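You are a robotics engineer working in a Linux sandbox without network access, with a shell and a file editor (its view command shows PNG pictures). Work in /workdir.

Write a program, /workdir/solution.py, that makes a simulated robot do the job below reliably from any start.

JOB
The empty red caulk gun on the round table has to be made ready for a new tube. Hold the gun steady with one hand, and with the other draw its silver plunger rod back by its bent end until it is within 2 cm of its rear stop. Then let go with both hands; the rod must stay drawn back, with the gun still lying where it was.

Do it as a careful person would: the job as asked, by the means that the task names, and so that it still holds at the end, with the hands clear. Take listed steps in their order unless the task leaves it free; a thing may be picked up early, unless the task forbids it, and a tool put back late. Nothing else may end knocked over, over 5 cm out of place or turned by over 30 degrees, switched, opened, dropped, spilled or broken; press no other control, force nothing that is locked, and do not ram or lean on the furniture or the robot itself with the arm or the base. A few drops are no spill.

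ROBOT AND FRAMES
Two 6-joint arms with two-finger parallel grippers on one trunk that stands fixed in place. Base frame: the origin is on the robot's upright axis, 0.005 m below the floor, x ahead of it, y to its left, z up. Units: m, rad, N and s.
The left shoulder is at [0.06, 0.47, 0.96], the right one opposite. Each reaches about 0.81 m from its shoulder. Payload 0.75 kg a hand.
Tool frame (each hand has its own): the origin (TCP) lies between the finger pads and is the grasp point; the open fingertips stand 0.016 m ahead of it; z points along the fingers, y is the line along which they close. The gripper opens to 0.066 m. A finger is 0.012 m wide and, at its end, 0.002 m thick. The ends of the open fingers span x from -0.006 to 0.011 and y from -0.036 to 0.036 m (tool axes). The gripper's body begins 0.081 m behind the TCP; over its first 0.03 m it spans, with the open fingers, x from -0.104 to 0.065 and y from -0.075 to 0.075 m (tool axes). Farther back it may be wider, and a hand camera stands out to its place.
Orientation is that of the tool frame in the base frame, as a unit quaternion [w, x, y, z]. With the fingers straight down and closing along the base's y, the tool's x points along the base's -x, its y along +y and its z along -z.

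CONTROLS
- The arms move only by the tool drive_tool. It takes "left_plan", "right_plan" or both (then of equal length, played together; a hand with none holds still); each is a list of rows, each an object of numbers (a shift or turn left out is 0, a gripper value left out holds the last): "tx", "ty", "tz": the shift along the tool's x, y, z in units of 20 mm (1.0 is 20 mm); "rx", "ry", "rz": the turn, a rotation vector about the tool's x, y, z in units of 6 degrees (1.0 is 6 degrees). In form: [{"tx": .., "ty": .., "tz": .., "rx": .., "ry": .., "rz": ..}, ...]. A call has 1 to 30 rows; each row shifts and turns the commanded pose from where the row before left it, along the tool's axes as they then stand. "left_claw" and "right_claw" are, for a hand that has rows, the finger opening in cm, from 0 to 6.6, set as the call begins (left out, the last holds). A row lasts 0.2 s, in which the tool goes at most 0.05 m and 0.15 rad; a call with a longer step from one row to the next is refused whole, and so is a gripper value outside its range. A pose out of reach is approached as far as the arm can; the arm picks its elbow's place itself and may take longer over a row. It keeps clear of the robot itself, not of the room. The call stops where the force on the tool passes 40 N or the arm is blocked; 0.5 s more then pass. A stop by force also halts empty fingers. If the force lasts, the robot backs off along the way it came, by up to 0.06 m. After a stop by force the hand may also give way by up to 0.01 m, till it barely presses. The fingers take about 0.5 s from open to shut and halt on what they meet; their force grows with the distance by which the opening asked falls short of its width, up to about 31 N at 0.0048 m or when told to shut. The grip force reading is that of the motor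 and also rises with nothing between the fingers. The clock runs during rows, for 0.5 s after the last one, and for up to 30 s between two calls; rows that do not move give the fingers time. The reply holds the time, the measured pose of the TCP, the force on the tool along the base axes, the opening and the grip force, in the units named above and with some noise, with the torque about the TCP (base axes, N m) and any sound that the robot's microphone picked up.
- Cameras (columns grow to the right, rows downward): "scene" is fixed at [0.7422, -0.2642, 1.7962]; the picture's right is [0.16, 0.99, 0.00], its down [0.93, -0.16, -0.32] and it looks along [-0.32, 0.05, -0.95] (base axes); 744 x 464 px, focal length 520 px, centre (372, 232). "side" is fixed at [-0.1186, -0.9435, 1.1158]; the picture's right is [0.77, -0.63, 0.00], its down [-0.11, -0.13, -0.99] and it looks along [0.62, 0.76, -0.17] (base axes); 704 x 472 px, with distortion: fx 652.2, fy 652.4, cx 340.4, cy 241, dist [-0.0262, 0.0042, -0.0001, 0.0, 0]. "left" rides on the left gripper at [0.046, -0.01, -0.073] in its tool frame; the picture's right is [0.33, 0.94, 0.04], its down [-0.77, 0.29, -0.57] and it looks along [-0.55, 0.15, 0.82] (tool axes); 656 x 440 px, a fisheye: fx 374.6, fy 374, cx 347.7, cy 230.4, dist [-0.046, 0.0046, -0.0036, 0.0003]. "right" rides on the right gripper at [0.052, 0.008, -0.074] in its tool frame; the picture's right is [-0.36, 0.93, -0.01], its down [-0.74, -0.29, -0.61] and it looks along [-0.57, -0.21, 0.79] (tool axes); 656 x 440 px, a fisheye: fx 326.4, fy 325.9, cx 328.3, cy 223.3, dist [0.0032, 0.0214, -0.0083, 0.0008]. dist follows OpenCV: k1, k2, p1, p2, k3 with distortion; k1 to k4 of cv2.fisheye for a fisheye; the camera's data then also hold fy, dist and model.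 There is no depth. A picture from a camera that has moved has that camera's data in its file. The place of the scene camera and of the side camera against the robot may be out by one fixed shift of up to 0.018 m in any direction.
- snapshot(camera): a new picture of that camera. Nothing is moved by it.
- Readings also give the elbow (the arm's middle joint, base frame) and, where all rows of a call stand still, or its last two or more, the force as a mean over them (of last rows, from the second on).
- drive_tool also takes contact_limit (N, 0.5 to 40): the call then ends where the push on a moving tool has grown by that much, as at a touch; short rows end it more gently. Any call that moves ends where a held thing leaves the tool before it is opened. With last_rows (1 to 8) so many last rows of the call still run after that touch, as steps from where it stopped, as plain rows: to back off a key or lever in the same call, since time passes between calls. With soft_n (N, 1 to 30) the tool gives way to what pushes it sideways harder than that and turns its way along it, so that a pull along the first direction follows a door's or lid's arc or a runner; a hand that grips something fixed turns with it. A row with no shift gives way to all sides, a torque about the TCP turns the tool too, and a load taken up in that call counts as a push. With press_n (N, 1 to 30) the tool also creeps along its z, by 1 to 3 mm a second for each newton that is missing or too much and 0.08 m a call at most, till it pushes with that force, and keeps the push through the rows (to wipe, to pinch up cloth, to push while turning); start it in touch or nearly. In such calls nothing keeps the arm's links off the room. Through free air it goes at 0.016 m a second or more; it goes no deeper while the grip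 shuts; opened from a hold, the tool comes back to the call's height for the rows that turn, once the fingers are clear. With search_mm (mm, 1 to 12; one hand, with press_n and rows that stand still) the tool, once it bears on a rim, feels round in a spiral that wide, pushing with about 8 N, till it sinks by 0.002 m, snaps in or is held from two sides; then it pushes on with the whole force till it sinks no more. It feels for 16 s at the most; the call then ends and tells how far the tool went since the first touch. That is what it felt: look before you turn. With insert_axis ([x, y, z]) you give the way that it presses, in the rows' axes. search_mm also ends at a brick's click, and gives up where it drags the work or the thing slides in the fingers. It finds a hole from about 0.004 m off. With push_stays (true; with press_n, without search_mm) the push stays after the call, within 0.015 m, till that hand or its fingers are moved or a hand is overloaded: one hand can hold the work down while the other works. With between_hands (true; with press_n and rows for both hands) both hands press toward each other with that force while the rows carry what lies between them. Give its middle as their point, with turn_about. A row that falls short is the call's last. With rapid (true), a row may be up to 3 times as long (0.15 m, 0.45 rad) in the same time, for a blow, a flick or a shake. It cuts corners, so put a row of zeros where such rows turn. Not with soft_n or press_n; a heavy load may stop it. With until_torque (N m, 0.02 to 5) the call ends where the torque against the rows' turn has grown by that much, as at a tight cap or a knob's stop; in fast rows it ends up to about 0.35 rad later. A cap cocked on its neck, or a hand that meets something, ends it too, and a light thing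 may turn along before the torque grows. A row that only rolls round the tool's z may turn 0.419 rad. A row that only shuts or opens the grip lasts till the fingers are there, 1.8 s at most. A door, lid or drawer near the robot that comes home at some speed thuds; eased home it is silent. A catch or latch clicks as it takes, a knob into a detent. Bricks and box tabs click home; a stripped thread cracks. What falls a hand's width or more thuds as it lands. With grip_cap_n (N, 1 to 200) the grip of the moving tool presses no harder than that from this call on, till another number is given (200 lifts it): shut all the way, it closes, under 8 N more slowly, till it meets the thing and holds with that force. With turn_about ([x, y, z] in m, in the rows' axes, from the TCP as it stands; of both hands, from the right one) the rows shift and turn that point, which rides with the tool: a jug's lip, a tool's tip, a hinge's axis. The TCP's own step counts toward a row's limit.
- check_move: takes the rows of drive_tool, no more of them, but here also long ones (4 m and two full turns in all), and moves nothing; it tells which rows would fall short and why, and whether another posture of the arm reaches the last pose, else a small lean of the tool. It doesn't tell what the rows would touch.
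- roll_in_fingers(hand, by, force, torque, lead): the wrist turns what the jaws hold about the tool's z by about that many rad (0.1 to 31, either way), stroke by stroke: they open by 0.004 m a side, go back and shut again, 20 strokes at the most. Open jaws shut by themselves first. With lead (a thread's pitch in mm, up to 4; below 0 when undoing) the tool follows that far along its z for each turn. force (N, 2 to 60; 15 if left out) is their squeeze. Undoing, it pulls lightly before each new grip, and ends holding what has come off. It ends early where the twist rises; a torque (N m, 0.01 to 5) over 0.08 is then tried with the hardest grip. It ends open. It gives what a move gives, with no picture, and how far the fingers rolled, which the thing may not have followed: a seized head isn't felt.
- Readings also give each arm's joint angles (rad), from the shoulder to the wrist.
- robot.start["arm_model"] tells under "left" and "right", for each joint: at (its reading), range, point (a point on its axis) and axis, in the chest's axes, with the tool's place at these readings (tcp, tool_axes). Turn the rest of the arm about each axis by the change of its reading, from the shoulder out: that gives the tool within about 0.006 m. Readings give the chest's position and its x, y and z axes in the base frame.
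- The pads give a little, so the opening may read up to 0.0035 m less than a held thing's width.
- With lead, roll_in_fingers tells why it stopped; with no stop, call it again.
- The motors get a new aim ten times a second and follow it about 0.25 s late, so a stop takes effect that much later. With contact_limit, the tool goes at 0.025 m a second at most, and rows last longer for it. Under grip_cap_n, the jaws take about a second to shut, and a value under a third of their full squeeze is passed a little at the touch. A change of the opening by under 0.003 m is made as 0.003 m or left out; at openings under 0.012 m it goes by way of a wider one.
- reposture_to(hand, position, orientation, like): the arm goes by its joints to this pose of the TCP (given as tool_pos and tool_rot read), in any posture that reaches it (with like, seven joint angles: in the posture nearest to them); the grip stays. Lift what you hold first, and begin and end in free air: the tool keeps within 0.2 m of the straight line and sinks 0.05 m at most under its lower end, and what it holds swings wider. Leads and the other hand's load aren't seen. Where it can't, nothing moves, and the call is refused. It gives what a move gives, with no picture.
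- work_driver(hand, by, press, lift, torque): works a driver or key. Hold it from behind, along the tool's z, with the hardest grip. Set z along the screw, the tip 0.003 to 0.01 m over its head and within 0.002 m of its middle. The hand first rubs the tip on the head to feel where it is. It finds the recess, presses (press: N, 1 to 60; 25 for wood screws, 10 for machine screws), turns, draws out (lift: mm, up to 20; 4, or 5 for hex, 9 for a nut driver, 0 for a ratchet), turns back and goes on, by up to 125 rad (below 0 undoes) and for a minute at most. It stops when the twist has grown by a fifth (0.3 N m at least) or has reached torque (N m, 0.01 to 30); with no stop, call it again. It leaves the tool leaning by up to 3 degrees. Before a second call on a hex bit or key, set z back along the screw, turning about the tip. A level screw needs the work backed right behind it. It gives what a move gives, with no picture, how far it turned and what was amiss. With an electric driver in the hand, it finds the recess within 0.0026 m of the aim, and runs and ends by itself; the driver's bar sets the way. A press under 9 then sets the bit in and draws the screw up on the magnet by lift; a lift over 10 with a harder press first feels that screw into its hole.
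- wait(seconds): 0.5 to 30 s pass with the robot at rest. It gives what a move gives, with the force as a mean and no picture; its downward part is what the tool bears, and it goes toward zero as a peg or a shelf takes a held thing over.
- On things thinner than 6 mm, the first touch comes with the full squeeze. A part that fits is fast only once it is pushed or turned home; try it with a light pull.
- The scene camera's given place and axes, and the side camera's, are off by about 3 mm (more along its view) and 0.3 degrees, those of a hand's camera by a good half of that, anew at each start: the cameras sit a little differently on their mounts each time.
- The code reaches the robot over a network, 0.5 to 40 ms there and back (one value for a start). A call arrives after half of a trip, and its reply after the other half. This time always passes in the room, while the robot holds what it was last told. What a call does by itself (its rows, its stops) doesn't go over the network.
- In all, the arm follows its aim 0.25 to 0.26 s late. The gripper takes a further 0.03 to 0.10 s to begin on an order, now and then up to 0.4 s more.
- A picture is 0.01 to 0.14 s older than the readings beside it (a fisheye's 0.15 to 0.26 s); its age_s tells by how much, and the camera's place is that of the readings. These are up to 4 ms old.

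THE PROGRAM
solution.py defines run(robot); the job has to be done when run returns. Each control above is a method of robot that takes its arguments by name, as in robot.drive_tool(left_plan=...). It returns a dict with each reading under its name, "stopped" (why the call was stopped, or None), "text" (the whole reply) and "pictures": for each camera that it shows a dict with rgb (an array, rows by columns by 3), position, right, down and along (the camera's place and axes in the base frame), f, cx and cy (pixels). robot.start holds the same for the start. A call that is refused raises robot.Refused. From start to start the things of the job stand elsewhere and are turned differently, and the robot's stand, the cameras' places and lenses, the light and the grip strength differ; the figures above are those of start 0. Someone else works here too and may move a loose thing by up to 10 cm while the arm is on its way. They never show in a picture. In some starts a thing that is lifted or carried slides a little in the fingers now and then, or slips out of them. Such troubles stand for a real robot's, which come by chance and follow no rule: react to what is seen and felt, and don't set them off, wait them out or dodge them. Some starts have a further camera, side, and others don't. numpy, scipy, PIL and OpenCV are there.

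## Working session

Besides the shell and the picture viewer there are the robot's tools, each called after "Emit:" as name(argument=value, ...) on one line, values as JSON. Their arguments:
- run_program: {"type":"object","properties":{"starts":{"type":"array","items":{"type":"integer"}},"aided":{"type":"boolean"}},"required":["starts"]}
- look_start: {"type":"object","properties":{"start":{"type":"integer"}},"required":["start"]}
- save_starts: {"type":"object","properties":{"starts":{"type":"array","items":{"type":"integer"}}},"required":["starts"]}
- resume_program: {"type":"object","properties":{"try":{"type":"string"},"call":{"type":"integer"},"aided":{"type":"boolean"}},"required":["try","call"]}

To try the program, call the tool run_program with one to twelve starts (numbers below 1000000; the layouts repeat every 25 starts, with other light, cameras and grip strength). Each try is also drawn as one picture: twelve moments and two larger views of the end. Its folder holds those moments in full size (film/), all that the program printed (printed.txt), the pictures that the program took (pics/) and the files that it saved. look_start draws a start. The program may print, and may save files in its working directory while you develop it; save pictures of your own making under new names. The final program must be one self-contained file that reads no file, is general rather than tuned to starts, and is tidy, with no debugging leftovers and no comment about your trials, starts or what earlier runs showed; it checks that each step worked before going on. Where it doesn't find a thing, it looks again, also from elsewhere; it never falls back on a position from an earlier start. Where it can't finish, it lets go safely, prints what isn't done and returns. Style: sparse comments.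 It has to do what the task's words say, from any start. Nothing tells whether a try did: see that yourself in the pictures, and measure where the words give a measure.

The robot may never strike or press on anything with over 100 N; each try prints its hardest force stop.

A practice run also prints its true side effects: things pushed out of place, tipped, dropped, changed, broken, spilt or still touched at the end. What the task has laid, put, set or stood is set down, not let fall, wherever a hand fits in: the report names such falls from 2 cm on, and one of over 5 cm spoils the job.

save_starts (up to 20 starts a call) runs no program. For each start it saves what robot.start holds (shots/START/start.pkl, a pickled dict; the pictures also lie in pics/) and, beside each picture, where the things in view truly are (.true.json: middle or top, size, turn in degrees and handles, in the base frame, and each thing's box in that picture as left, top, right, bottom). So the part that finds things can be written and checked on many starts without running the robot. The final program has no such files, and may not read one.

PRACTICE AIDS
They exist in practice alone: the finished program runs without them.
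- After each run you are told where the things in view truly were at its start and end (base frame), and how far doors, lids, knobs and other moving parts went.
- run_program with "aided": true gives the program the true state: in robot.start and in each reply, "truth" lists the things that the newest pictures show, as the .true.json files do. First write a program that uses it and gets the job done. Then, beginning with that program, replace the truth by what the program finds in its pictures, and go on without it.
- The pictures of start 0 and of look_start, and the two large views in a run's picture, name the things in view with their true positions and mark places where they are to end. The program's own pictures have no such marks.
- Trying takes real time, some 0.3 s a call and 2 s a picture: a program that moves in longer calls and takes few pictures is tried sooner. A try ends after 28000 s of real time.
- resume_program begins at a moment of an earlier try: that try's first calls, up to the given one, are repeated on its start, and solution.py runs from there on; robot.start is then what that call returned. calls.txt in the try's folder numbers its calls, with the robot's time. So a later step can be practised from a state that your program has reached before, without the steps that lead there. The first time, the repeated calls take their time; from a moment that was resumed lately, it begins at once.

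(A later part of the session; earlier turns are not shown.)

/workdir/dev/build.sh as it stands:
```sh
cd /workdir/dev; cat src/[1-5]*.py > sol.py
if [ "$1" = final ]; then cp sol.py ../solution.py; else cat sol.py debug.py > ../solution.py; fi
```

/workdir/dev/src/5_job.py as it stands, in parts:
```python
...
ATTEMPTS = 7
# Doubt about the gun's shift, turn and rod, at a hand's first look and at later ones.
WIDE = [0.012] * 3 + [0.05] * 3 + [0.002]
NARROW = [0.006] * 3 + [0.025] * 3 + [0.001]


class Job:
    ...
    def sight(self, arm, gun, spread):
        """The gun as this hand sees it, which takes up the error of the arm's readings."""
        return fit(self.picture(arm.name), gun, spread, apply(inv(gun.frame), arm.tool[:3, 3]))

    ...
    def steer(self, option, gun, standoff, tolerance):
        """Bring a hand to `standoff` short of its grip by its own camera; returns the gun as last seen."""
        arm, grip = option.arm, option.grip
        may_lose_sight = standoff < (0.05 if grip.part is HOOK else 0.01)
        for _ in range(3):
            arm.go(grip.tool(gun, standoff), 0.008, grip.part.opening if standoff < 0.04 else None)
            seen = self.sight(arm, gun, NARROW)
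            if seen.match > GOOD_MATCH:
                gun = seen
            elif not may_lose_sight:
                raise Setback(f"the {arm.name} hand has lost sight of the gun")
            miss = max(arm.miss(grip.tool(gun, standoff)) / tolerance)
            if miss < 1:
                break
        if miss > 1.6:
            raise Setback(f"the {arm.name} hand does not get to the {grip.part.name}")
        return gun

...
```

```bash
cd /workdir/dev && python - <<'E'
p='src/5_job.py'
s=open(p).read()
s=s.replace("""# Doubt about the gun's shift, turn and rod, at a hand's first look and at later ones.
WIDE = [0.012] * 3 + [0.05] * 3 + [0.002]
NARROW = [0.006] * 3 + [0.025] * 3 + [0.001]
""","""# Doubt about the gun's shift, turn and rod: at a hand's first look, at later ones and from close by.
WIDE = [0.012] * 3 + [0.05] * 3 + [0.002]
NARROW = [0.006] * 3 + [0.025] * 3 + [0.001]
FINE = [0.0025] * 3 + [0.015] * 3 + [0.0005]
""")
s=s.replace("seen = self.sight(arm, gun, NARROW)","seen = self.sight(arm, gun, FINE if standoff < 0.03 else NARROW)")
open(p,'w').write(s)
E
sh build.sh final; wc -l ../solution.py; cat src/1_*.py src/2_*.py
```

```text
1041 ../solution.py
"""Hold the caulk gun with one hand and draw its plunger rod back with the other."""
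import copy
import itertools
from contextlib import suppress
from dataclasses import dataclass, replace
from functools import lru_cache

import cv2
import numpy as np
from numpy.linalg import inv, norm
from scipy import ndimage
from scipy.spatial import ConvexHull, cKDTree
from scipy.spatial.transform import Rotation

X, Y, Z = np.eye(3)
NOTHING, RED, STEEL, ROBOT = range(4)


class Setback(Exception):
    """A step did not work out."""


class OutOfReach(Setback):
    """A step needs a pose that the arm cannot take."""


# ---------------------------------------------------------------- geometry

def unit(v):
    v = np.asarray(v, float)
    return v / (norm(v, axis=-1, keepdims=True) + 1e-12)


def turn(vector):
    return Rotation.from_rotvec(vector).as_matrix()


def turn_vector(frame):
    return Rotation.from_matrix(frame[:3, :3]).as_rotvec()


def pose(axes, origin):
    frame = np.eye(4)
    frame[:3, :3], frame[:3, 3] = axes, origin
    return frame


def shift(vector):
    return pose(np.eye(3), vector)


def turn_about(point, vector):
    axes = turn(vector)
    return pose(axes, point - axes @ point)


def apply(frame, points):
    return np.asarray(points) @ frame[:3, :3].T + frame[:3, 3]


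class Solid:
    """A convex body; each edge lists its two corners and its two faces."""

    def __init__(self, corners, material):
        self.corners, self.material = np.array(corners, float), material
        hull = ConvexHull(self.corners)
        self.planes, face = np.unique(hull.equations.round(6) + 0.0, axis=0, return_inverse=True)
        face = face.ravel()
        self.edges = np.array([(*np.delete(hull.simplices[i], k), face[i], face[j])
                               for (i, k), j in np.ndenumerate(hull.neighbors) if face[i] < face[j]])

    def moved(self, frame):
        other = copy.copy(self)
        other.corners, other.planes = apply(frame, self.corners), self.planes @ inv(frame)
        return other


def prism(start, end, section, material):
    axis = unit(np.subtract(end, start))
    side = unit(np.cross(Z, axis))
    ring = np.asarray(section) @ [side, np.cross(axis, side)]
    return Solid(np.vstack([start + ring, end + ring]), material)


def block(xs, ys, zs, material):
    return Solid(list(itertools.product(xs, ys, zs)), material)


def rectangle(width, height):
    return np.array(list(itertools.product((-0.5, 0.5), repeat=2))) * [width, height]


def circle(radius, sides):
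    angles = np.arange(sides) * 2 * np.pi / sides
    return radius * np.c_[np.cos(angles), np.sin(angles)]


def first_hit(solids, eye, rays):
    """Index of the solid that each ray meets first, or -1."""
    depth, index = np.full(len(rays), np.inf), np.full(len(rays), -1)
    for i, solid in enumerate(solids):
        slope = solid.planes[:, :3] @ rays.T + 1e-15
        t = -(solid.planes @ np.r_[eye, 1])[:, None] / slope
        enter, leave = np.where(slope < 0, t, 0).max(0), np.where(slope > 0, t, np.inf).min(0)
        hit = (enter < leave) & (enter < depth)
        depth[hit], index[hit] = enter[hit], i
    return index


def along_edges(solid, edges, spacing):
    """Points spread over edges, with the piece of edge each stands for and its edge."""
    start = solid.corners[edges[:, 0]]
    span = solid.corners[edges[:, 1]] - start
    count = np.ceil(norm(span, axis=1) / spacing).astype(int)
    i = np.repeat(np.arange(len(edges)), count)
    piece = span[i] / count[i, None]
    place = np.arange(len(i)) - (np.cumsum(count) - count)[i] + 0.5
    return start[i] + piece * place[:, None], piece, edges[i]


def wireframe(solids):
    return np.vstack([np.vstack([s.corners, along_edges(s, s.edges, 0.025)[0]]) for s in solids])


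def gap(solids, points):
    return min((s.planes[:, :3] @ points.T + s.planes[:, 3:]).max(0).min() for s in solids)


# ---------------------------------------------------------------- the gun's shape
# Gun frame: x along the rod toward the nozzle, z out of the open cradle, the handle on the -y side.

AXIS_HEIGHT = 0.030
ROD_TRAVEL = 0.16
HANDLE_ROOT, HANDLE_END = np.array([[-0.021, -0.012, 0], [-0.0453, -0.113, 0]])
HOOK_BEND, HOOK_TIP = np.array([[-0.2002, 0, 0], [-0.2156, -0.0277, 0]])
DISC_X, PLATE_X, PLUNGER_X = 0.0153, 0.2453, 0.019
MIDDLE = 0.1 * X


def cradle():
    angles = np.linspace(-1.34, 1.34, 7)
    spokes = np.c_[np.sin(angles), -np.cos(angles)]
    return [prism(X * DISC_X, X * PLATE_X, [r * s for r in (0.0253, 0.0283) for s in pair], RED)
            for pair in zip(spokes, spokes[1:])]


BODY = [
    block((-0.030, 0.013), (-0.017, 0.017), (-0.0105, 0.0105), RED),
    prism(X * (DISC_X - 0.0025), X * (DISC_X + 0.0025), circle(0.0283, 24), RED),
    prism(HANDLE_ROOT, HANDLE_END, rectangle(0.0184, 0.0166), RED),
    prism([-0.0419, -0.099, -0.015], [-0.0448, -0.111, -0.015], rectangle(0.0124, 0.030), RED),  # foot
    prism([0.0044, -0.0231, 0], [0.0339, -0.1181, 0], rectangle(0.0072, 0.0132), RED),  # trigger
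    *(block((PLATE_X - 0.0017, PLATE_X + 0.0017), ys, (-AXIS_HEIGHT, top), RED)
      for ys, top in [((0.0106, 0.028), 0.018), ((-0.028, -0.0106), 0.018), ((-0.0106, 0.0106), -0.0136)]),
    *cradle(),
]
ROD_AT_STOP = [
    prism(HOOK_BEND, X * PLUNGER_X, circle(0.0029, 10), STEEL),
    prism(HOOK_BEND, HOOK_TIP, circle(0.0029, 10), STEEL),
    prism(X * (PLUNGER_X - 0.0012), X * (PLUNGER_X + 0.0012), circle(0.0188, 20), STEEL),
]


@dataclass
class Gun:
    frame: np.ndarray
    rod: float  # distance of the rod from its rear stop
    match: float = 0.0  # share of the outline that the picture bears out

    def solids(self):
        return BODY + [s.moved(shift(X * self.rod)) for s in ROD_AT_STOP]

    def changed(self, step, centre):
        return Gun(self.frame @ shift(step[:3]) @ turn_about(centre, step[3:6]), self.rod + step[6])

    def moved(self, frame):
        return replace(self, frame=frame @ self.frame)

    def at_height(self, height, eye):
        """The gun shifted along the line of sight, which is what a picture tells least well."""
        sight = self.frame[:3, 3] - eye
        return self.moved(shift(sight * (height - self.frame[2, 3]) / sight[2]))

    def way_to(self, other):
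        return (apply(other.frame, MIDDLE) - apply(self.frame, MIDDLE)) * [1, 1, 0]

    def table_height(self):
        return apply(self.frame, [(PLATE_X, y, -AXIS_HEIGHT) for y in (-0.028, 0.028)])[:, 2].min()

    def distance(self, other):
        marks = [X * 0, X * PLATE_X, HANDLE_END]
        return norm((apply(self.frame, marks) - apply(other.frame, marks))[:, :2], axis=1).max()


# ---------------------------------------------------------------- vision

DIRECTIONS = 16
GOOD_MATCH = 0.45
SEARCH_X, SEARCH_Y = (0.15, 1.05), (-0.65, 0.65)
SEARCH_HEIGHTS = (0.70, 0.74, 0.78, 0.82)
SEARCH_CELL = 0.004


def project(camera, points):
    d = points - np.asarray(camera["position"])
    x, y, z = (d @ np.asarray(camera[key]) for key in ("right", "down", "along"))
    k = camera.get("dist")
    if camera.get("model") == "fisheye":
        r = np.hypot(x, y) + 1e-12
        angle = np.arctan2(r, z)
        scale = angle * np.polyval([*k[::-1], 1], np.minimum(angle, 1.4) ** 2) / r
        a, b = x * scale, y * scale
    else:
        a, b = x / np.maximum(z, 1e-3), y / np.maximum(z, 1e-3)
        if k is not None:
            r2 = np.minimum(a * a + b * b, 2)
            scale = 1 + r2 * (k[0] + r2 * (k[1] + r2 * k[4]))
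            a, b = (a * scale + 2 * k[2] * a * b + k[3] * (r2 + 2 * a * a),
                    b * scale + k[2] * (r2 + 2 * b * b) + 2 * k[3] * a * b)
    return np.stack([camera["cx"] + camera["f"] * a, camera["cy"] + camera.get("fy", camera["f"]) * b], -1)


def edge_points(image, floor):
    """Sub-pixel edge points and the direction in which the image rises there."""
    gx, gy = (cv2.Sobel(image, cv2.CV_32F, *order, scale=1 / 8) for order in ((1, 0), (0, 1)))
    size = np.hypot(gx, gy) + 1e-9
    gx, gy = gx / size, gy / size
    v, u = np.indices(image.shape, np.float32)
    ahead, behind = (cv2.remap(size, u + s * gx, v + s * gy, cv2.INTER_LINEAR, borderValue=9) for s in (1, -1))
    keep = (size > floor) & (size > ahead) & (size >= behind) & (size > 0.3 * cv2.dilate(size, np.ones((7, 7))))
    rise = np.c_[gx[keep], gy[keep]]
    offset = 0.5 * (ahead - behind)[keep] / (2 * size - ahead - behind + 1e-9)[keep]
    return np.c_[u[keep], v[keep]] + rise * offset.clip(-0.5, 0.5)[:, None], rise


def direction_bin(vectors, bias=0.0):
    angle = np.arctan2(vectors[:, 1], vectors[:, 0])
    return np.round(angle * DIRECTIONS / (2 * np.pi) + bias).astype(int) % DIRECTIONS


class Picture:
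    """A camera picture reduced to edges that point toward red and away from bright steel."""

    def __init__(self, camera, screens=()):
        self.camera, self.screens = camera, screens
        self.eye = np.asarray(camera["position"], float)
        self.colour = np.log(cv2.GaussianBlur(np.float32(camera["rgb"]), (0, 0), 1.0) + 12)
        self.size = np.array(self.colour.shape[1::-1])
        points, normals = edge_points(self.colour @ np.float32([1, -1.4, 0.4]), 0.016)
        glints, rise = edge_points(self.colour.mean(2), 0.04)
        grey = np.ptp(self.colour[self.cells(glints + 1.5 * rise)], axis=1) < 0.3
        if len(points):
            grey &= cKDTree(points).query(glints)[0] > 1.5
        self.points, normals = np.r_[points, glints[grey]], np.r_[normals, -rise[grey]]
        if not len(self.points):
            raise Setback("a picture is blank")
        self.tree = cKDTree(np.c_[self.points, 8 * normals])
        blank = np.ones((DIRECTIONS, *self.size[::-1]), np.uint8)
        for bias in (-0.5, 0.5):
            blank[(direction_bin(normals, bias), *self.cells(self.points))] = 0
        self.distance = np.array([cv2.distanceTransform(b, cv2.DIST_L2, 3) for b in blank]).clip(0, 99)

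    def cells(self, pixels):
        index = np.round(pixels.clip(0, self.size - 1)).astype(int)
        return index[..., 1], index[..., 0]

    def shows(self, pixels):
        return ((pixels > 2) & (pixels < self.size - 3)).all(-1)

    def agreement(self, pixels, normals, tolerance):
        """Offsets to the nearest like edges, and how far each is to be believed."""
        away, nearest = self.tree.query(np.c_[pixels, 8 * normals])
        offset = ((self.points[nearest] - pixels) * normals).sum(1)
        return offset, np.exp(-0.5 * (offset / tolerance) ** 2 - 0.5 * (away / (tolerance + 2.5)) ** 2)


def silhouette(solids, eye, materials=(RED, STEEL), spacing=0.004):
    """Visible points where one material ends against another or against the room."""
    parts = []
    for i, solid in enumerate(solids):
        if solid.material in materials:
            facing = solid.planes @ np.r_[eye, 1] > 0
            rim = solid.edges[facing[solid.edges[:, 2]] != facing[solid.edges[:, 3]]]
            points, pieces, edges = along_edges(solid, rim, spacing)
            parts.append((points, pieces, solid.planes[edges[:, 2:], :3].sum(1), np.full(len(points), i)))
    points, pieces, outer, owner = (np.concatenate(column) for column in zip(*parts))
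    outward = unit(np.cross(pieces, points - eye))
    outward *= np.sign((outward * outer).sum(1))[:, None]
    material = np.array([s.material for s in solids] + [NOTHING])
    beyond = material[first_hit(solids, eye, points + 4e-4 * outward - eye)]
    keep = first_hit(solids, eye, points - 1e-4 * outward - eye) == owner
    keep &= (beyond != material[owner]) & (beyond != ROBOT)
    steel = material[owner] == STEEL
    redder = np.where(steel[:, None], outward, -outward)
    return points[keep], pieces[keep], redder[keep], steel[keep]


class Outline:
    """The gun's outline in a picture, and how it moves with a shift, a turn and the rod's slide."""

    def __init__(self, picture, gun, centre=X * 0, materials=(RED, STEEL)):
        self.picture = picture
        to_gun = inv(gun.frame)
        solids = gun.solids() + [s.moved(to_gun) for s in picture.screens]
        found = silhouette(solids, apply(to_gun, picture.eye), materials)
        shown = picture.shows(project(picture.camera, apply(gun.frame, found[0])))
        points, pieces, redder, steel = (column[shown] for column in found)
        self.pixels, *beside = (project(picture.camera, apply(gun.frame, points + 1e-5 * d))
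                                for d in (0, X, Y, Z))
        slope = (np.stack(beside, -1) - self.pixels[..., None]) / 1e-5
        tangents = np.einsum("nij,nj->ni", slope, pieces)
        self.lengths = norm(tangents, axis=1)
        self.normals = unit(tangents[:, ::-1] * [1, -1])
        self.normals *= np.sign(np.einsum("ni,nij,nj->n", self.normals, slope, redder))[:, None]
        self.motion = np.concatenate(
            [slope, np.cross((points - centre)[:, None], slope), slope[..., :1] * steel[:, None, None]], -1)

    def support(self, step=np.zeros(7)):
        """Length of outline, in pixels, that lies on edges of the picture."""
        return self.picture.agreement(self.pixels + self.motion @ step, self.normals, 1.3)[1] @ self.lengths

    def refine(self, step, spread, tolerances, taken=0):
        across = np.einsum("ni,nij->nj", self.normals, self.motion)
        for tolerance in tolerances:
            offset, belief = self.picture.agreement(self.pixels + self.motion @ step, self.normals, tolerance)
            weighted = across.T * (belief * self.lengths / (20 * tolerance ** 2))
            step = step + np.linalg.solve(weighted @ across + np.diag(spread ** -2),
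                                          weighted @ offset - (step + taken) / spread ** 2)
        return step


def fit(picture, gun, spread, centre=X * 0):
    """The gun that suits the picture best, within about `spread` of the given one."""
    spread = np.array(spread)
    outline = Outline(picture, gun, centre)
    if len(outline.pixels) < 20:
        return replace(gun, match=0.0)
    steps = np.random.default_rng(0).normal(size=(5000, 7)) * spread
    reach = np.clip(np.median(norm(outline.motion * spread, axis=(1, 2))) / 5, 2, 9)
    cells = picture.cells(outline.pixels + np.tensordot(steps, outline.motion, (1, 2)))
    away = picture.distance[(direction_bin(outline.normals), *cells)]
    promising = steps[np.argsort(-np.exp(-0.5 * (away / reach) ** 2) @ outline.lengths)[:16]]
    taken = max((outline.refine(step, spread, np.geomspace(1.5 * reach, 1.5, 7)) for step in promising),
                key=outline.support)
    for tolerances in ((4, 3, 2), (2, 1.5, 1.5), (1.2, 1.2, 1.2)):
        outline = Outline(picture, gun.changed(taken, centre), centre)
        step = outline.refine(np.zeros(7), spread, tolerances, taken)
        taken = taken + step
    return replace(gun.changed(taken, centre), match=outline.support(step) / max(outline.lengths.sum(), 350))


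def measure_rod(picture, gun):
    """The rod's likeliest distance from its stop, and whether it clearly beats the others."""
    places = np.arange(0, ROD_TRAVEL + 0.001, 0.002)
    outlines = (Outline(picture, replace(gun, rod=place), materials=[STEEL]) for place in places)
    evidence = np.array([o.support() - 0.3 * o.lengths.sum() for o in outlines])
    best = places[evidence.argmax()]
    return best, evidence.max() > evidence[abs(places - best) > 0.011].max(initial=0) + 6


def likely_frames(picture):
    """Poses at which the gun's body, as seen from above, lies on the most edges."""
    points, _, redder, _ = silhouette(BODY, np.array([0.1, 0, 2.0]), spacing=0.008)
    points, redder = points[abs(points[:, 2]) < 0.02] - MIDDLE, redder[abs(points[:, 2]) < 0.02]
    grid = np.stack(np.meshgrid(np.arange(*SEARCH_X, SEARCH_CELL), np.arange(*SEARCH_Y, SEARCH_CELL), 0,
                                indexing="ij"), -1)[:, :, 0]
    rows, columns = grid.shape[:2]
    margin = int(0.22 / SEARCH_CELL)
    found = []
    for height in SEARCH_HEIGHTS:
        plane = (grid + height * Z).reshape(-1, 3)
        pixels, dx, dy = (project(picture.camera, plane + SEARCH_CELL * d) for d in (0, X, Y))
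        dx, dy = dx - pixels, dy - pixels
        reach = np.maximum(np.minimum(norm(dx, axis=1), norm(dy, axis=1)), 1.5)
        nearness = []
        for nx, ny in circle(1, DIRECTIONS):
            normals = (nx * dy - ny * dx)[:, ::-1] * [-1, 1]
            away = picture.distance[(direction_bin(normals), *picture.cells(pixels))]
            near = 100 * np.exp(-0.5 * (away / reach) ** 2) * picture.shows(pixels)
            near = near.reshape(rows, columns)
            nearness.append(np.pad(np.int16(near - cv2.blur(near, (13, 13))), margin))
        for yaw in np.radians(np.arange(0, 360, 3)):
            axes = turn(Z * yaw)
            offsets = np.round(points @ axes.T / SEARCH_CELL).astype(int) + margin
            score = sum(nearness[b][i:i + rows, j:j + columns]
                        for (i, j, _), b in zip(offsets, direction_bin(redder @ axes.T)))
            found.append((score.max(), pose(axes, plane[score.argmax()]) @ shift(-MIDDLE)))
    return [frame for _, frame in sorted(found, key=lambda entry: -entry[0])]


def find_gun(picture, tilt=0.01):
    """Search a whole picture; `tilt` is the doubt about the camera's own attitude."""
    tried, best = [], None
    for frame in likely_frames(picture):
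        guess = Gun(frame, ROD_TRAVEL / 2)
        if any(guess.distance(other) < 0.03 for other in tried):
            continue
        tried.append(guess)
        gun = fit(picture, guess, [0.006, 0.006, 0.02, 0.08, tilt, 0.03, 0.03], MIDDLE)
        if best is None or gun.match > best.match:
            best = gun
        if len(tried) == 5 or best.match > 0.6:
            break
    best.rod = measure_rod(picture, best)[0]

    def best_among(heights):
        spread = [0.004, 0.004, 0.003, 0.08, tilt, 0.02, 0.015]
        return max((fit(picture, best.at_height(height, picture.eye), spread, MIDDLE) for height in heights),
                   key=lambda gun: gun.match)

    best = best_among(np.linspace(SEARCH_HEIGHTS[0], SEARCH_HEIGHTS[-1], 7))
    best = best_among(best.frame[2, 3] + np.linspace(-0.014, 0.014, 5))
    return best if best.match > GOOD_MATCH else None


def best_circle(points, inward):
    """Centre and radius of the table-sized circle that most of the border points lie on."""
    samples = points[np.random.default_rng(0).integers(len(points), size=(6000, 3))]
    terms = np.linalg.pinv(np.dstack([2 * samples, np.ones((6000, 3))])) @ (samples ** 2).sum(2, keepdims=True)
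    circles = zip(terms[:, :2, 0], norm(samples[:, 0] - terms[:, :2, 0], axis=1))

    def votes(circle):
        spokes = circle[0] - points
        return ((abs(norm(spokes, axis=1) - circle[1]) < 0.004) & ((unit(spokes) * inward).sum(1) > 0.96)).sum()

    return max((circle for circle in circles if 0.25 < circle[1] < 0.45), key=votes, default=(points[0], 0.0))


class Clutter:
    """A map of the round table and of the other things that a picture shows on it, heights unknown."""
    CELL, CELLS = 0.0025, 400

    def __init__(self, picture, gun):
        self.eye = picture.eye
        self.corner = np.r_[gun.frame[:2, 3] - self.CELL * self.CELLS / 2, gun.table_height()]
        plane = self.corner + self.CELL * np.indices((self.CELLS, self.CELLS, 1))[..., 0].transpose(1, 2, 0)
        pixels = project(picture.camera, plane)
        colour = cv2.remap(picture.colour, np.float32(pixels), None, cv2.INTER_LINEAR, None, cv2.BORDER_REPLICATE)
        from_gun = self.distance_from(self.cover(solid.moved(gun.frame) for solid in gun.solids()))
        usable = picture.shows(pixels) & (from_gun > 0.025) & (self.distance_from(self.cover(picture.screens)) > 0.01)

        hue = colour - colour.mean(2, keepdims=True)
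        unlike = norm(hue - np.median(hue[usable & (from_gun < 0.06)], axis=0), axis=2)
        wood = ndimage.binary_opening(unlike < 0.22, iterations=4)
        wood = ndimage.binary_propagation(wood & (from_gun < 0.03), mask=wood)
        border = wood & ~ndimage.binary_erosion(wood) & usable
        inward = unit(np.dstack(np.gradient(ndimage.gaussian_filter(wood * 1.0, 3))))
        self.centre, self.radius = best_circle(plane[border][:, :2], inward[border]) if border.any() else (0, 0)

        contrast = cv2.morphologyEx(colour, cv2.MORPH_GRADIENT, np.ones((3, 3))).max(2)
        things = (contrast > 0.3) & usable & (self.overhang(plane) < -0.02)
        things = ndimage.binary_fill_holes(ndimage.binary_closing(things, iterations=6))
        cores = ndimage.binary_erosion(things & (unlike > 0.35), iterations=2)
        self.distance = self.distance_from(ndimage.binary_propagation(cores, mask=things))

    def cells(self, points):
        """The cells that the points hide from the camera."""
        rays = points - self.eye
        ground = self.eye + rays * (self.corner[2] - self.eye[2]) / np.minimum(rays[:, 2:], -1e-3)
        return tuple(np.int32(np.clip((ground - self.corner)[:, :2] / self.CELL + 0.5, 0, self.CELLS - 1)).T)

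    def cover(self, solids):
        mask = np.zeros((self.CELLS, self.CELLS), np.uint8)
        for solid in solids:
            cv2.fillConvexPoly(mask, cv2.convexHull(np.stack(self.cells(solid.corners)[::-1], 1)), 1)
        return mask > 0

    def distance_from(self, mask):
        if not mask.any():
            return np.ones(mask.shape)
        return ndimage.distance_transform_edt(~mask, self.CELL) - ndimage.distance_transform_edt(mask, self.CELL)

    def overhang(self, points):
        return norm(points[..., :2] - self.centre, axis=-1) - self.radius

    def clearance(self, points):
        return self.distance[self.cells(points)]

    def risk(self, points):
        """Grows as points come near a thing or over it, and the lower they are."""
        nearness = np.clip(1 - self.clearance(points) / 0.03, 0, 2.5)
        lowness = np.clip(1.5 - (points[:, 2] - self.corner[2]) / 0.18, 0, 1)
        return np.sort(nearness * lowness)[-40:].mean()
```

```bash
cd /workdir/dev && cat src/3_*.py
```

```text
# ---------------------------------------------------------------- arms

JOINTS = [0, 1, 3, 4, 5, 6]
JOINT_LAG = np.array([0.003, 0.019, 0.010, 0.004, 0.005, 0.004])  # by friction, either way
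FULL_OPENING = 0.066
FINGERS_DOWN = np.diag([-1.0, 1.0, -1.0])
PAUSE = {"tx": 0.0}
SHOULDER_PLATE = block((-0.2, 0.16), (-0.6, 0.6), (0.78, 0.835), ROBOT)
HAND_BODY = [
    block((-0.033, 0.033), (-0.075, 0.075), (-0.100, -0.075), ROBOT),
    block((-0.035, 0.035), (-0.040, 0.040), (-0.230, -0.100), ROBOT),
    block((-0.104, -0.035), (-0.025, 0.025), (-0.135, -0.085), ROBOT),
    block((0.033, 0.067), (-0.028, 0.028), (-0.097, -0.067), ROBOT),
]


@lru_cache
def fingers(opening, margin=0.0):
    sections = [(0.016 + margin, 0.0065, 0.003), (-0.038, 0.016, 0.030), (-0.081, 0.016, 0.034)]
    return [Solid([(x * (half + margin), side * (opening / 2 + y), z) for z, half, thick in sections
                   for x in (-1, 1) for y in (-margin, thick + margin)], ROBOT) for side in (-1, 1)]


@lru_cache
def hand_points(opening):
    return wireframe(HAND_BODY + fingers(opening))


class Kinematics:
    """Waist, shoulder, elbow and a three-axis wrist, from the robot's own arm model."""

    def __init__(self, start, name):
        model = start["arm_model"][name]
        chest = pose(np.transpose(start["chest axes"]), start["chest position"])
        self.rest, self.limits, points, axes = (
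            np.array(model[key], float)[JOINTS] for key in ("at", "range", "point", "axis"))
        self.points, self.axes = apply(chest, points), unit(axes @ chest[:3, :3].T)
        self.shoulder, self.elbow, self.wrist = self.points[[1, 2, 4]]
        self.tool = chest @ pose(np.transpose(model["tool_axes"]), model["tcp"])
        self.limits += np.outer(JOINT_LAG + 0.005, [1, -1])
        self.limits[3] = self.limits[3].clip(-1.9, 1.9)
        self.limits[4, 0] = 0.15  # the wrist stays bent one way, clear of its singularity

    def forward(self, joints):
        frame = np.eye(4)
        for point, vector in zip(self.points, self.axes * (joints - self.rest)[:, None]):
            frame = frame @ turn_about(point, vector)
        return frame @ self.tool

    def arm_angles(self, wrist):
        upper, fore = norm(self.elbow - self.shoulder), norm(self.wrist - self.elbow)
        d = wrist - self.shoulder
        r = norm(d)
        if not 0.1 < r < upper + fore:
            return None
        return np.array([np.arctan2(d[1], d[0]) * self.axes[0, 2],
                         -np.arcsin(d[2] / r) - np.arccos((upper ** 2 + r ** 2 - fore ** 2) / (2 * upper * r)),
                         -np.arccos((upper ** 2 + fore ** 2 - r ** 2) / (2 * upper * fore))])

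    def solve(self, tool):
        change = tool @ inv(self.tool)
        angles = self.arm_angles(apply(change, self.wrist))
        if angles is None:
            return None
        arm = angles - self.arm_angles(self.wrist)
        waist, shoulder, elbow = turn(self.axes[:3] * arm[:, None])
        bend = turn(self.axes[4] * self.rest[4])
        basis = np.stack([self.axes[3], self.axes[4], np.cross(self.axes[3], self.axes[4])], 1)
        m = (waist @ shoulder @ elbow @ basis).T @ change[:3, :3] @ bend @ basis
        roll, pitch = np.arctan2(m[1, 0], -m[2, 0]), np.arccos(m[0, 0].clip(-1, 1))
        twist = np.arctan2(m[0, 1], m[0, 2]) * np.sign(self.axes[5] @ bend @ self.axes[3])
        joints = (self.rest + np.r_[arm, roll, pitch - self.rest[4], twist] + np.pi) % (2 * np.pi) - np.pi
        return joints if ((self.limits[:, 0] < joints) & (joints < self.limits[:, 1])).all() else None

    def solve_near(self, tool, give=0.008):
        """As solve, but the hand may lean between its pads and fall short by `give`."""
        for short in np.linspace(0, give, 5):
            for lean in np.radians([0, 2, -2, 4, -4, 6, -6, 9, -9, 12, -12]):
                joints = self.solve(tool @ turn_about(0.012 * Z, Y * lean) @ shift(-Z * short))
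                if joints is not None:
                    return joints
        raise OutOfReach("a pose is out of reach")

    def strain(self, tool):
        """How awkward a pose is for the arm; infinite where it is out of reach."""
        joints = self.solve(tool)
        if joints is None:
            return np.inf
        wrist_out = norm((apply(tool @ inv(self.tool), self.wrist) - self.shoulder)[:2])
        excess = [(joints[1] - self.limits[1, 1] + 0.3) / 0.2, (0.7 - joints[2]) / 0.3, (0.6 - joints[4]) / 0.4,
                  (abs(joints[3]) - 1.0) / 0.5, (joints[4] - 1.8) / 0.2, (abs(joints[5]) - 2.5) / 0.2,
                  (0.27 - wrist_out) / 0.06]
        return (np.maximum(excess, 0) ** 2).sum()


class Arm:
    def __init__(self, robot, name, readings):
        self.robot, self.name, self.readings = robot, name, readings
        self.model = Kinematics(robot.start, name)
        self.aim = self.joints  # the commanded joint angles
        self.parking = pose(FINGERS_DOWN, self.model.shoulder * [1, 0.75, 1] + [0.26, 0, 0.08])
        self.failed_grips = []

    @property
    def tool(self):
        w, x, y, z = self.readings[f"{self.name}_tool_rot"]
        return pose(Rotation.from_quat([x, y, z, w]).as_matrix(), self.readings[f"{self.name}_tool_pos"])

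    @property
    def joints(self):
        return np.array(self.readings[f"{self.name}_joint angles"])[JOINTS]

    @property
    def width(self):
        return self.readings[f"{self.name}_width"]

    def drive(self, rows, opening=None):
        order = {f"{self.name}_plan": rows}
        if opening is not None:
            order[f"{self.name}_claw"] = round(100 * float(opening), 2)
        try:
            reply = self.robot.drive_tool(**order)
        except self.robot.Refused as refusal:
            raise Setback(f"a move was refused: {refusal}") from refusal
        self.readings.update(reply)
        if "out of reach" in reply["text"]:
            self.aim = self.joints
            raise OutOfReach(f"the {self.name} arm fell short")
        if reply["stopped"]:
            self.aim = self.joints
            raise Setback(f"the {self.name} arm was stopped: {reply['stopped']}")

    def shut(self):
        self.drive([PAUSE] * 5, 0)

    def open_by(self, play):
        opening = np.clip(self.width + play, 0.0125, FULL_OPENING)
        for extra in (0, 0.004, 0.012, 0.03):
            with suppress(Setback):
                self.drive([PAUSE] * 5, min(opening + extra, FULL_OPENING))
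            if self.width > opening - 0.002:
                break

    def go(self, tool, pace=0.03, opening=None):
        """Go straight in joint space, `pace` metres a row, leading each joint by its lag."""
        goal = self.model.solve_near(tool)
        probes = [self.model.forward(joints) for joints in np.linspace(self.joints, goal, 9)]
        hops = [inv(a) @ b for a, b in zip(probes, probes[1:])]
        count = int(8 * max(max(norm(h[:3, 3]) / pace, norm(turn_vector(h)) / 0.12) for h in hops)) + 1
        for leg in np.array_split(np.linspace(self.joints, goal, count + 1)[1:], count // 24 + 1):
            start = self.joints
            lead = (self.aim - start).clip(-JOINT_LAG, JOINT_LAG)
            aims = leg + (lead + 8 * (leg - start)).clip(-JOINT_LAG, JOINT_LAG)
            poses = [self.model.forward(aim) for aim in (self.aim, *aims)]
            self.drive([row for pair in zip(poses, poses[1:]) for row in rows_between(*pair)] + [PAUSE], opening)
            moved = self.joints - start
            ran = (abs(moved) > 0.025) & (moved * (leg[-1] - start) > 0.5 * moved ** 2)
            self.aim = np.where(ran, self.joints + np.sign(moved) * JOINT_LAG, aims[-1])

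    def miss(self, tool):
        """How far the pads are, along each tool axis, from where `go` would bring them."""
        goal = self.model.forward(self.model.solve_near(tool))
        return abs(apply(inv(goal) @ self.tool, 0.008 * Z) - 0.008 * Z)

    def above(self, tool, height):
        """The pose raised, and drawn in a little to keep it in reach."""
        return shift(height * Z + 0.03 * unit((self.parking - tool)[:3, 3] * [1, 1, 0])) @ tool

    def park(self):
        if norm((self.parking - self.tool)[:3, 3]) > 0.03:
            self.go(self.parking, opening=FULL_OPENING)


def rows_between(start, end):
    step = inv(start) @ end
    count = int(max(norm(step[:3, 3]) / 0.048, norm(turn_vector(step)) / 0.145)) + 1
    spin = turn_vector(step) / count
    rows = (np.r_[step[:3, 3] @ turn(spin * i) / count / 0.02, np.degrees(spin) / 6] for i in range(count))
    return [dict(zip(("tx", "ty", "tz", "rx", "ry", "rz"), row.tolist())) for row in rows]
```

```bash
cd /workdir/dev && cat src/4_*.py
```

```text
# ---------------------------------------------------------------- choosing the grips

FINGERTIP = 0.016
LOOKOUT = 0.12


@dataclass
class Part:
    name: str
    thickness: float
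    opening: float  # of the fingers on their way in
    play: float  # by which they open to let go


HANDLE = Part("handle", 0.0184, 0.048, 0.016)
PLATE = Part("front plate", 0.0034, 0.036, 0.016)
FRONT = Part("front end", 0.056, FULL_OPENING, 0.016)
DISC = Part("rear disc", 0.005, 0.030, 0.007)  # more play would push the plunger forward again
HOOK = Part("bent end", 0.0058, 0.032, 0.018)


@dataclass
class Grip:
    part: Part
    frame: np.ndarray  # the tool in the gun's frame, with the rod at its stop
    cost: float

    def tool(self, gun, standoff=0.0):
        """The tool's pose on its way in; farther out it stands more upright, to see the gun."""
        frame = gun.frame @ shift(X * gun.rod * (self.part is HOOK)) @ self.frame
        excess = max(0.0, np.arccos(np.clip(-frame[2, 2], -1, 1)) - np.radians(30))
        rise = turn(unit(np.cross(Z, frame[:3, 2])) * excess * standoff / LOOKOUT)
        return pose(rise @ frame[:3, :3], frame[:3, 3]) @ shift(-Z * standoff)

    def likeness(self, other):
        return (self.part is other.part) * np.exp(-norm(turn_vector(inv(self.frame) @ other.frame) / 0.4) ** 2)


def lifted(tool):
    """The tool raised along its pads, clear of what lay between them."""
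    return shift(0.04 * unit(Z - tool[:3, 1] * tool[2, 1])) @ tool


def pinches(part, tip, approach, across, cost):
    return [Grip(part, pose(np.stack([np.cross(y, approach), y, approach], 1), tip - FINGERTIP * approach), cost)
            for y in (across, -across)]


def holding_grips():
    on_handle = HANDLE_ROOT + 0.62 * (HANDLE_END - HANDLE_ROOT)
    across = unit(np.cross(Z, HANDLE_END - HANDLE_ROOT))
    for lean in np.radians(np.arange(-64, 65, 4)):
        cost = 0.6 * lean ** 2
        for depth, extra in ((0.009, 0.0), (0.004, 0.3)):
            yield from pinches(HANDLE, on_handle - depth * Z, turn(across * lean) @ -Z, across, cost + extra)
        if lean > 0:
            approach = turn(Y * lean) @ -Z
            yield from pinches(FRONT, X * PLATE_X + 0.008 * Z + 0.012 * approach, approach, Y, cost + 6)
        approach = turn(X * lean) @ -Z
        for side in (-1, 1):
            if approach[1] * side < 0.1:
                tip = np.array([PLATE_X, 0.018 * side + 0.010 * approach[1], 0.001])
                yield from pinches(PLATE, tip, approach, X, cost + 0.3)
        for depth, extra in ((0.008, 1.5), (0.0, 2.2), (-0.004, 3.5)):
            tip = np.array([DISC_X, depth * approach[1], 0.0145 + 0.005 * abs(approach[1])])
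            yield from pinches(DISC, tip, approach, X, cost + extra)


def hook_grips():
    along = unit(HOOK_TIP - HOOK_BEND)
    for roll, lean in itertools.product(np.radians(np.arange(-40, 41, 10)), np.radians(np.arange(-60, 61, 6))):
        spin = turn(along * roll)
        across = spin @ np.cross(Z, along)
        approach = turn(across * lean) @ spin @ -Z
        tip = HOOK_BEND + 0.016 * along + 0.012 * approach
        yield from pinches(HOOK, tip, approach, across, 1.5 * roll ** 2 + 1.5 * lean ** 2)


def shortfall(clearance, wanted, least):
    return np.inf if clearance < least else 3 * (max(0.0, wanted - clearance) / (wanted - least)) ** 2


class Option:
    """One hand taking one grip, with the room it needs and a cost for how awkward it is."""

    def __init__(self, arm, grip, gun, clutter):
        self.arm, self.grip = arm, grip
        self.tools = [grip.tool(gun, standoff) for standoff in (0, 0.05, LOOKOUT)]
        if grip.part is HOOK:
            self.tools += [grip.tool(replace(gun, rod=rod)) for rod in (gun.rod / 2, 0)]
            self.tools.append(lifted(self.tools[-1]))
        self.cost = grip.cost + max(arm.model.strain(tool) for tool in self.tools)
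        if np.isfinite(self.cost):
            points = hand_points(grip.part.opening)
            self.solids = [solid.moved(self.tools[0]) for solid in HAND_BODY + fingers(grip.part.thickness)]
            self.swept = np.vstack([apply(tool, points) for tool in self.tools])
            bulk = apply(self.tools[0], points[points[:, 2] < -0.06])
            self.cost += shortfall(bulk[:, 2].min() - gun.table_height(), 0.03, 0.008)
            self.cost += shortfall(apply(self.tools[0], points)[:, 2].min() - gun.table_height(), 0.014, 0.002)
            self.cost += shortfall(gap(gun.solids(), apply(inv(gun.frame), bulk)), 0.02, 0.005)
            self.cost += shortfall(gap([SHOULDER_PLATE], self.swept), 0.055, 0.025)
            self.cost += 4 * clutter.risk(self.swept)
            self.cost += 2 * max(0.0, 0.7 - share_in_view(self.tools[0], gun))
            self.cost += sum(grip.likeness(other) for other in arm.failed_grips) ** 2


def share_in_view(tool, gun):
    """Roughly how much of the gun lies on the side of the hand that its camera faces."""
    marks = np.vstack([np.linspace(-0.05 * X, PLATE_X * X, 8), np.linspace(HANDLE_ROOT, HANDLE_END, 3)])
    rays = unit(apply(inv(tool) @ gun.frame, marks) - [0.05, 0, -0.073])
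    return np.mean((rays[:, 0] < 0.05) & (rays @ [-0.57, 0, 0.82] > 0.55))


def options(arms, grips, gun, clutter):
    found = (Option(arm, grip, gun, clutter) for grip in grips for arm in arms)
    return sorted((option for option in found if np.isfinite(option.cost)), key=lambda option: option.cost)


def choose_grips(arms, gun, clutter):
    """The least awkward pair of a hand on the gun and a hand on the hook, with its cost."""
    lowest, best = np.inf, None
    for holder, puller in itertools.permutations(arms):
        pulls = options([puller], hook_grips(), gun, clutter)
        holds = options([holder], holding_grips(), gun, clutter) if pulls else []
        for hold, pull in itertools.product(holds, pulls):
            cost = hold.cost + pull.cost
            if cost < lowest and not arms_cross(hold, pull):
                cost += shortfall(gap(hold.solids, pull.swept), 0.045, 0.015)
                if cost < lowest:
                    lowest, best = cost, (hold, pull)
    return lowest, best


def arms_cross(hold, pull):
    def shadow(option):
        return np.vstack([np.linspace(option.arm.model.shoulder, apply(tool, -0.2 * Z), 15)[:, :2]
                          for tool in option.tools])
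    return norm(shadow(hold)[:, None] - shadow(pull), axis=2).min() < 0.11


def clearing_swing(gun, pivot, clutter):
    """The least turn about `pivot` that keeps the bent end off other things on its way to the stop."""
    path = apply(gun.frame, np.vstack([np.linspace(end + X * gun.rod, end, 30) for end in (HOOK_BEND, HOOK_TIP)]))

    def merit(angle):
        room = clutter.clearance(apply(turn_about(pivot, Z * angle), path)).min()
        return np.clip(room, 0, 0.018) - 0.05 * abs(angle)

    return max(np.radians(np.arange(-7, 8)), key=merit)
```

Emit:
run_program(starts=[201,219])

```text
start 201: the program ran to its end; ended at 74 s after 42 calls; force stops 0; side effects: none; picture: runs/020_start201/film.png
truly, at the start (base frame, m): red caulk gun middle [0.526, -0.086, 0.759], turned -35.0 degrees; red caulk gun rod middle [0.507, -0.021, 0.759], slid to 0.12 (shut 0.0, open 0.16); red caulk gun trigger middle [0.447, -0.064, 0.759], turned to -0.0 degrees (shut 0.0, open 24.0); rag bundle middle [0.666, 0.168, 0.813]; trash bag roll middle [0.682, 0.07, 0.808], turned -90.0 degrees; rag box middle [0.677, 0.12, 0.795], turned -90.0 degrees; tape measure middle [0.6, -0.347, 0.747], turned -50.0 degrees
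truly, at the end (base frame, m): red caulk gun middle [0.527, -0.086, 0.759], turned -35.0 degrees; red caulk gun rod middle [0.414, 0.044, 0.759], slid to 0.0065 (shut 0.0, open 0.16); tape measure middle [0.6, -0.347, 0.747], turned -50.0 degrees; red caulk gun trigger middle [0.448, -0.064, 0.759], turned to -0.0 degrees (shut 0.0, open 24.0); lid middle [0.744, -0.347, 0.953], turned -12.0 degrees
truly, parts that move: red caulk gun rod slides from 0 (shut) to 160 (open) mm: 120 at the start, 6.5 to 120.7 on the way, 6.5 at the end; red caulk gun trigger turns from 0 (shut) to 24 (open) degrees: -0 at the start, -0 to -0 on the way, -0 at the end

start 219: the program ran to its end; ended at 72 s after 42 calls; force stops 0; side effects: none; picture: runs/020_start219/film.png
truly, at the start (base frame, m): red caulk gun middle [0.564, 0.011, 0.767], turned 130.0 degrees; red caulk gun rod middle [0.566, -0.056, 0.767], slid to 0.12 (shut 0.0, open 0.16); tape measure middle [0.655, -0.279, 0.754], turned -45.0 degrees; lid middle [0.798, -0.266, 0.963], turned -7.0 degrees; rag bundle middle [0.672, 0.239, 0.82]; trash bag roll middle [0.698, 0.142, 0.817], turned -85.0 degrees; motor oil bottle middle [0.798, -0.266, 0.854], turned -7.0 degrees; red caulk gun trigger middle [0.635, -0.031, 0.767], turned to -0.0 degrees (shut 0.0, open 24.0); rag box middle [0.688, 0.193, 0.804], turned -85.0 degrees; chuck key middle [0.75, -0.184, 0.745], turned 155.0 degrees; service leaflet middle [0.784, -0.288, 0.737], its own corners [[0.709, -0.192, 0.737], [0.668, -0.325, 0.737], [0.86, -0.384, 0.737], [0.9, -0.25, 0.737]], 100% lying open
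truly, at the end (base frame, m): red caulk gun middle [0.564, 0.011, 0.767], turned 129.0 degrees; red caulk gun rod middle [0.637, -0.145, 0.767], slid to 0.0058 (shut 0.0, open 0.16); rag bundle middle [0.672, 0.239, 0.82]
truly, parts that move: red caulk gun rod slides from 0 (shut) to 160 (open) mm: 120 at the start, 5.7 to 122.2 on the way, 5.8 at the end; red caulk gun trigger turns from 0 (shut) to 24 (open) degrees: -0 at the start, -0 to -0 on the way, -0 at the end
```

View /workdir/runs/020_start201/film.png

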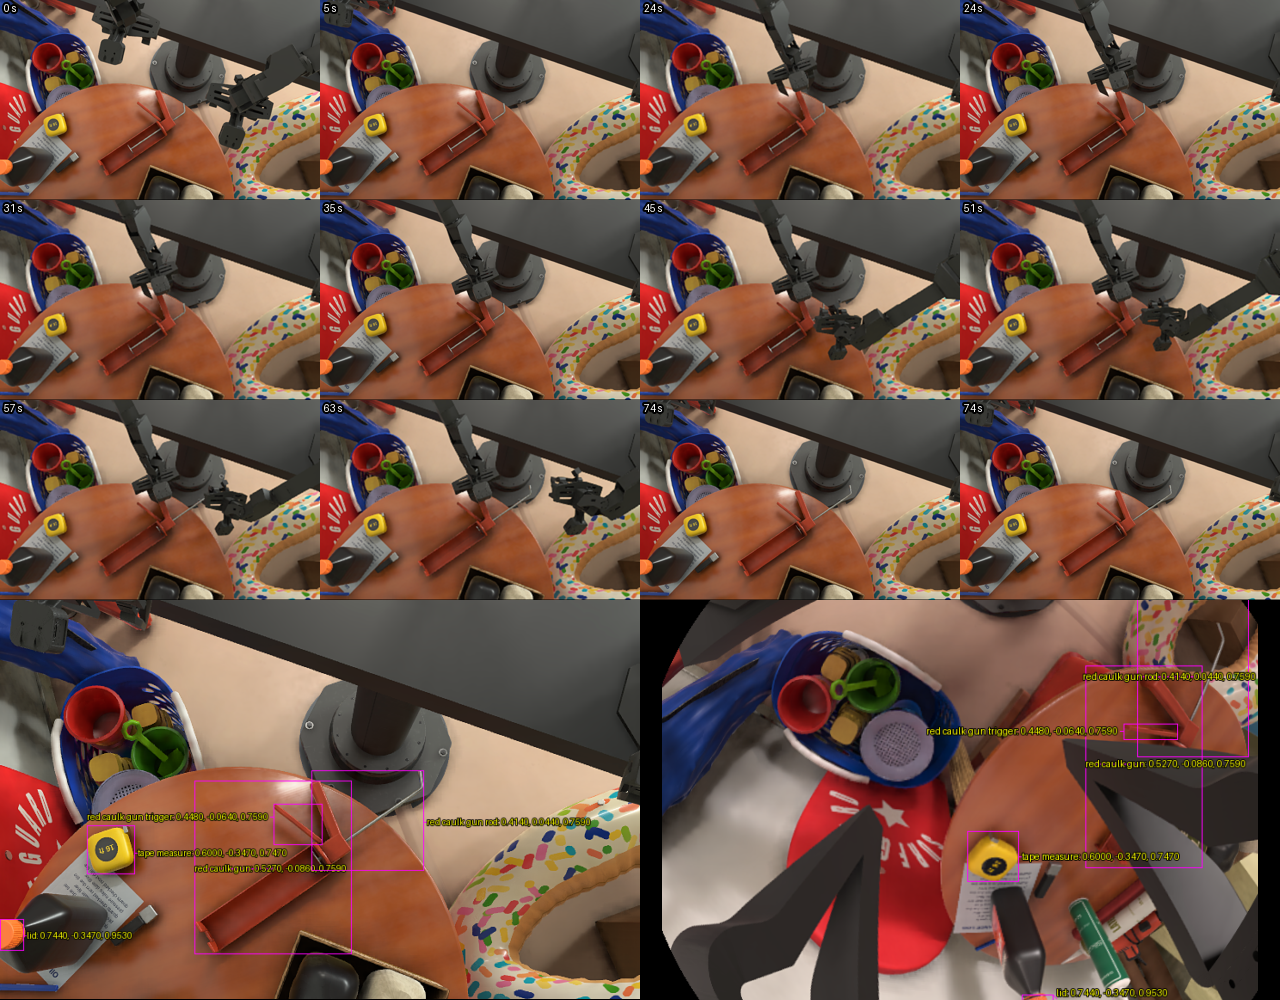

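```bash
cd /workdir; cat runs/020_start201/printed.txt runs/020_start219/printed.txt
```

```text
(no output)
```

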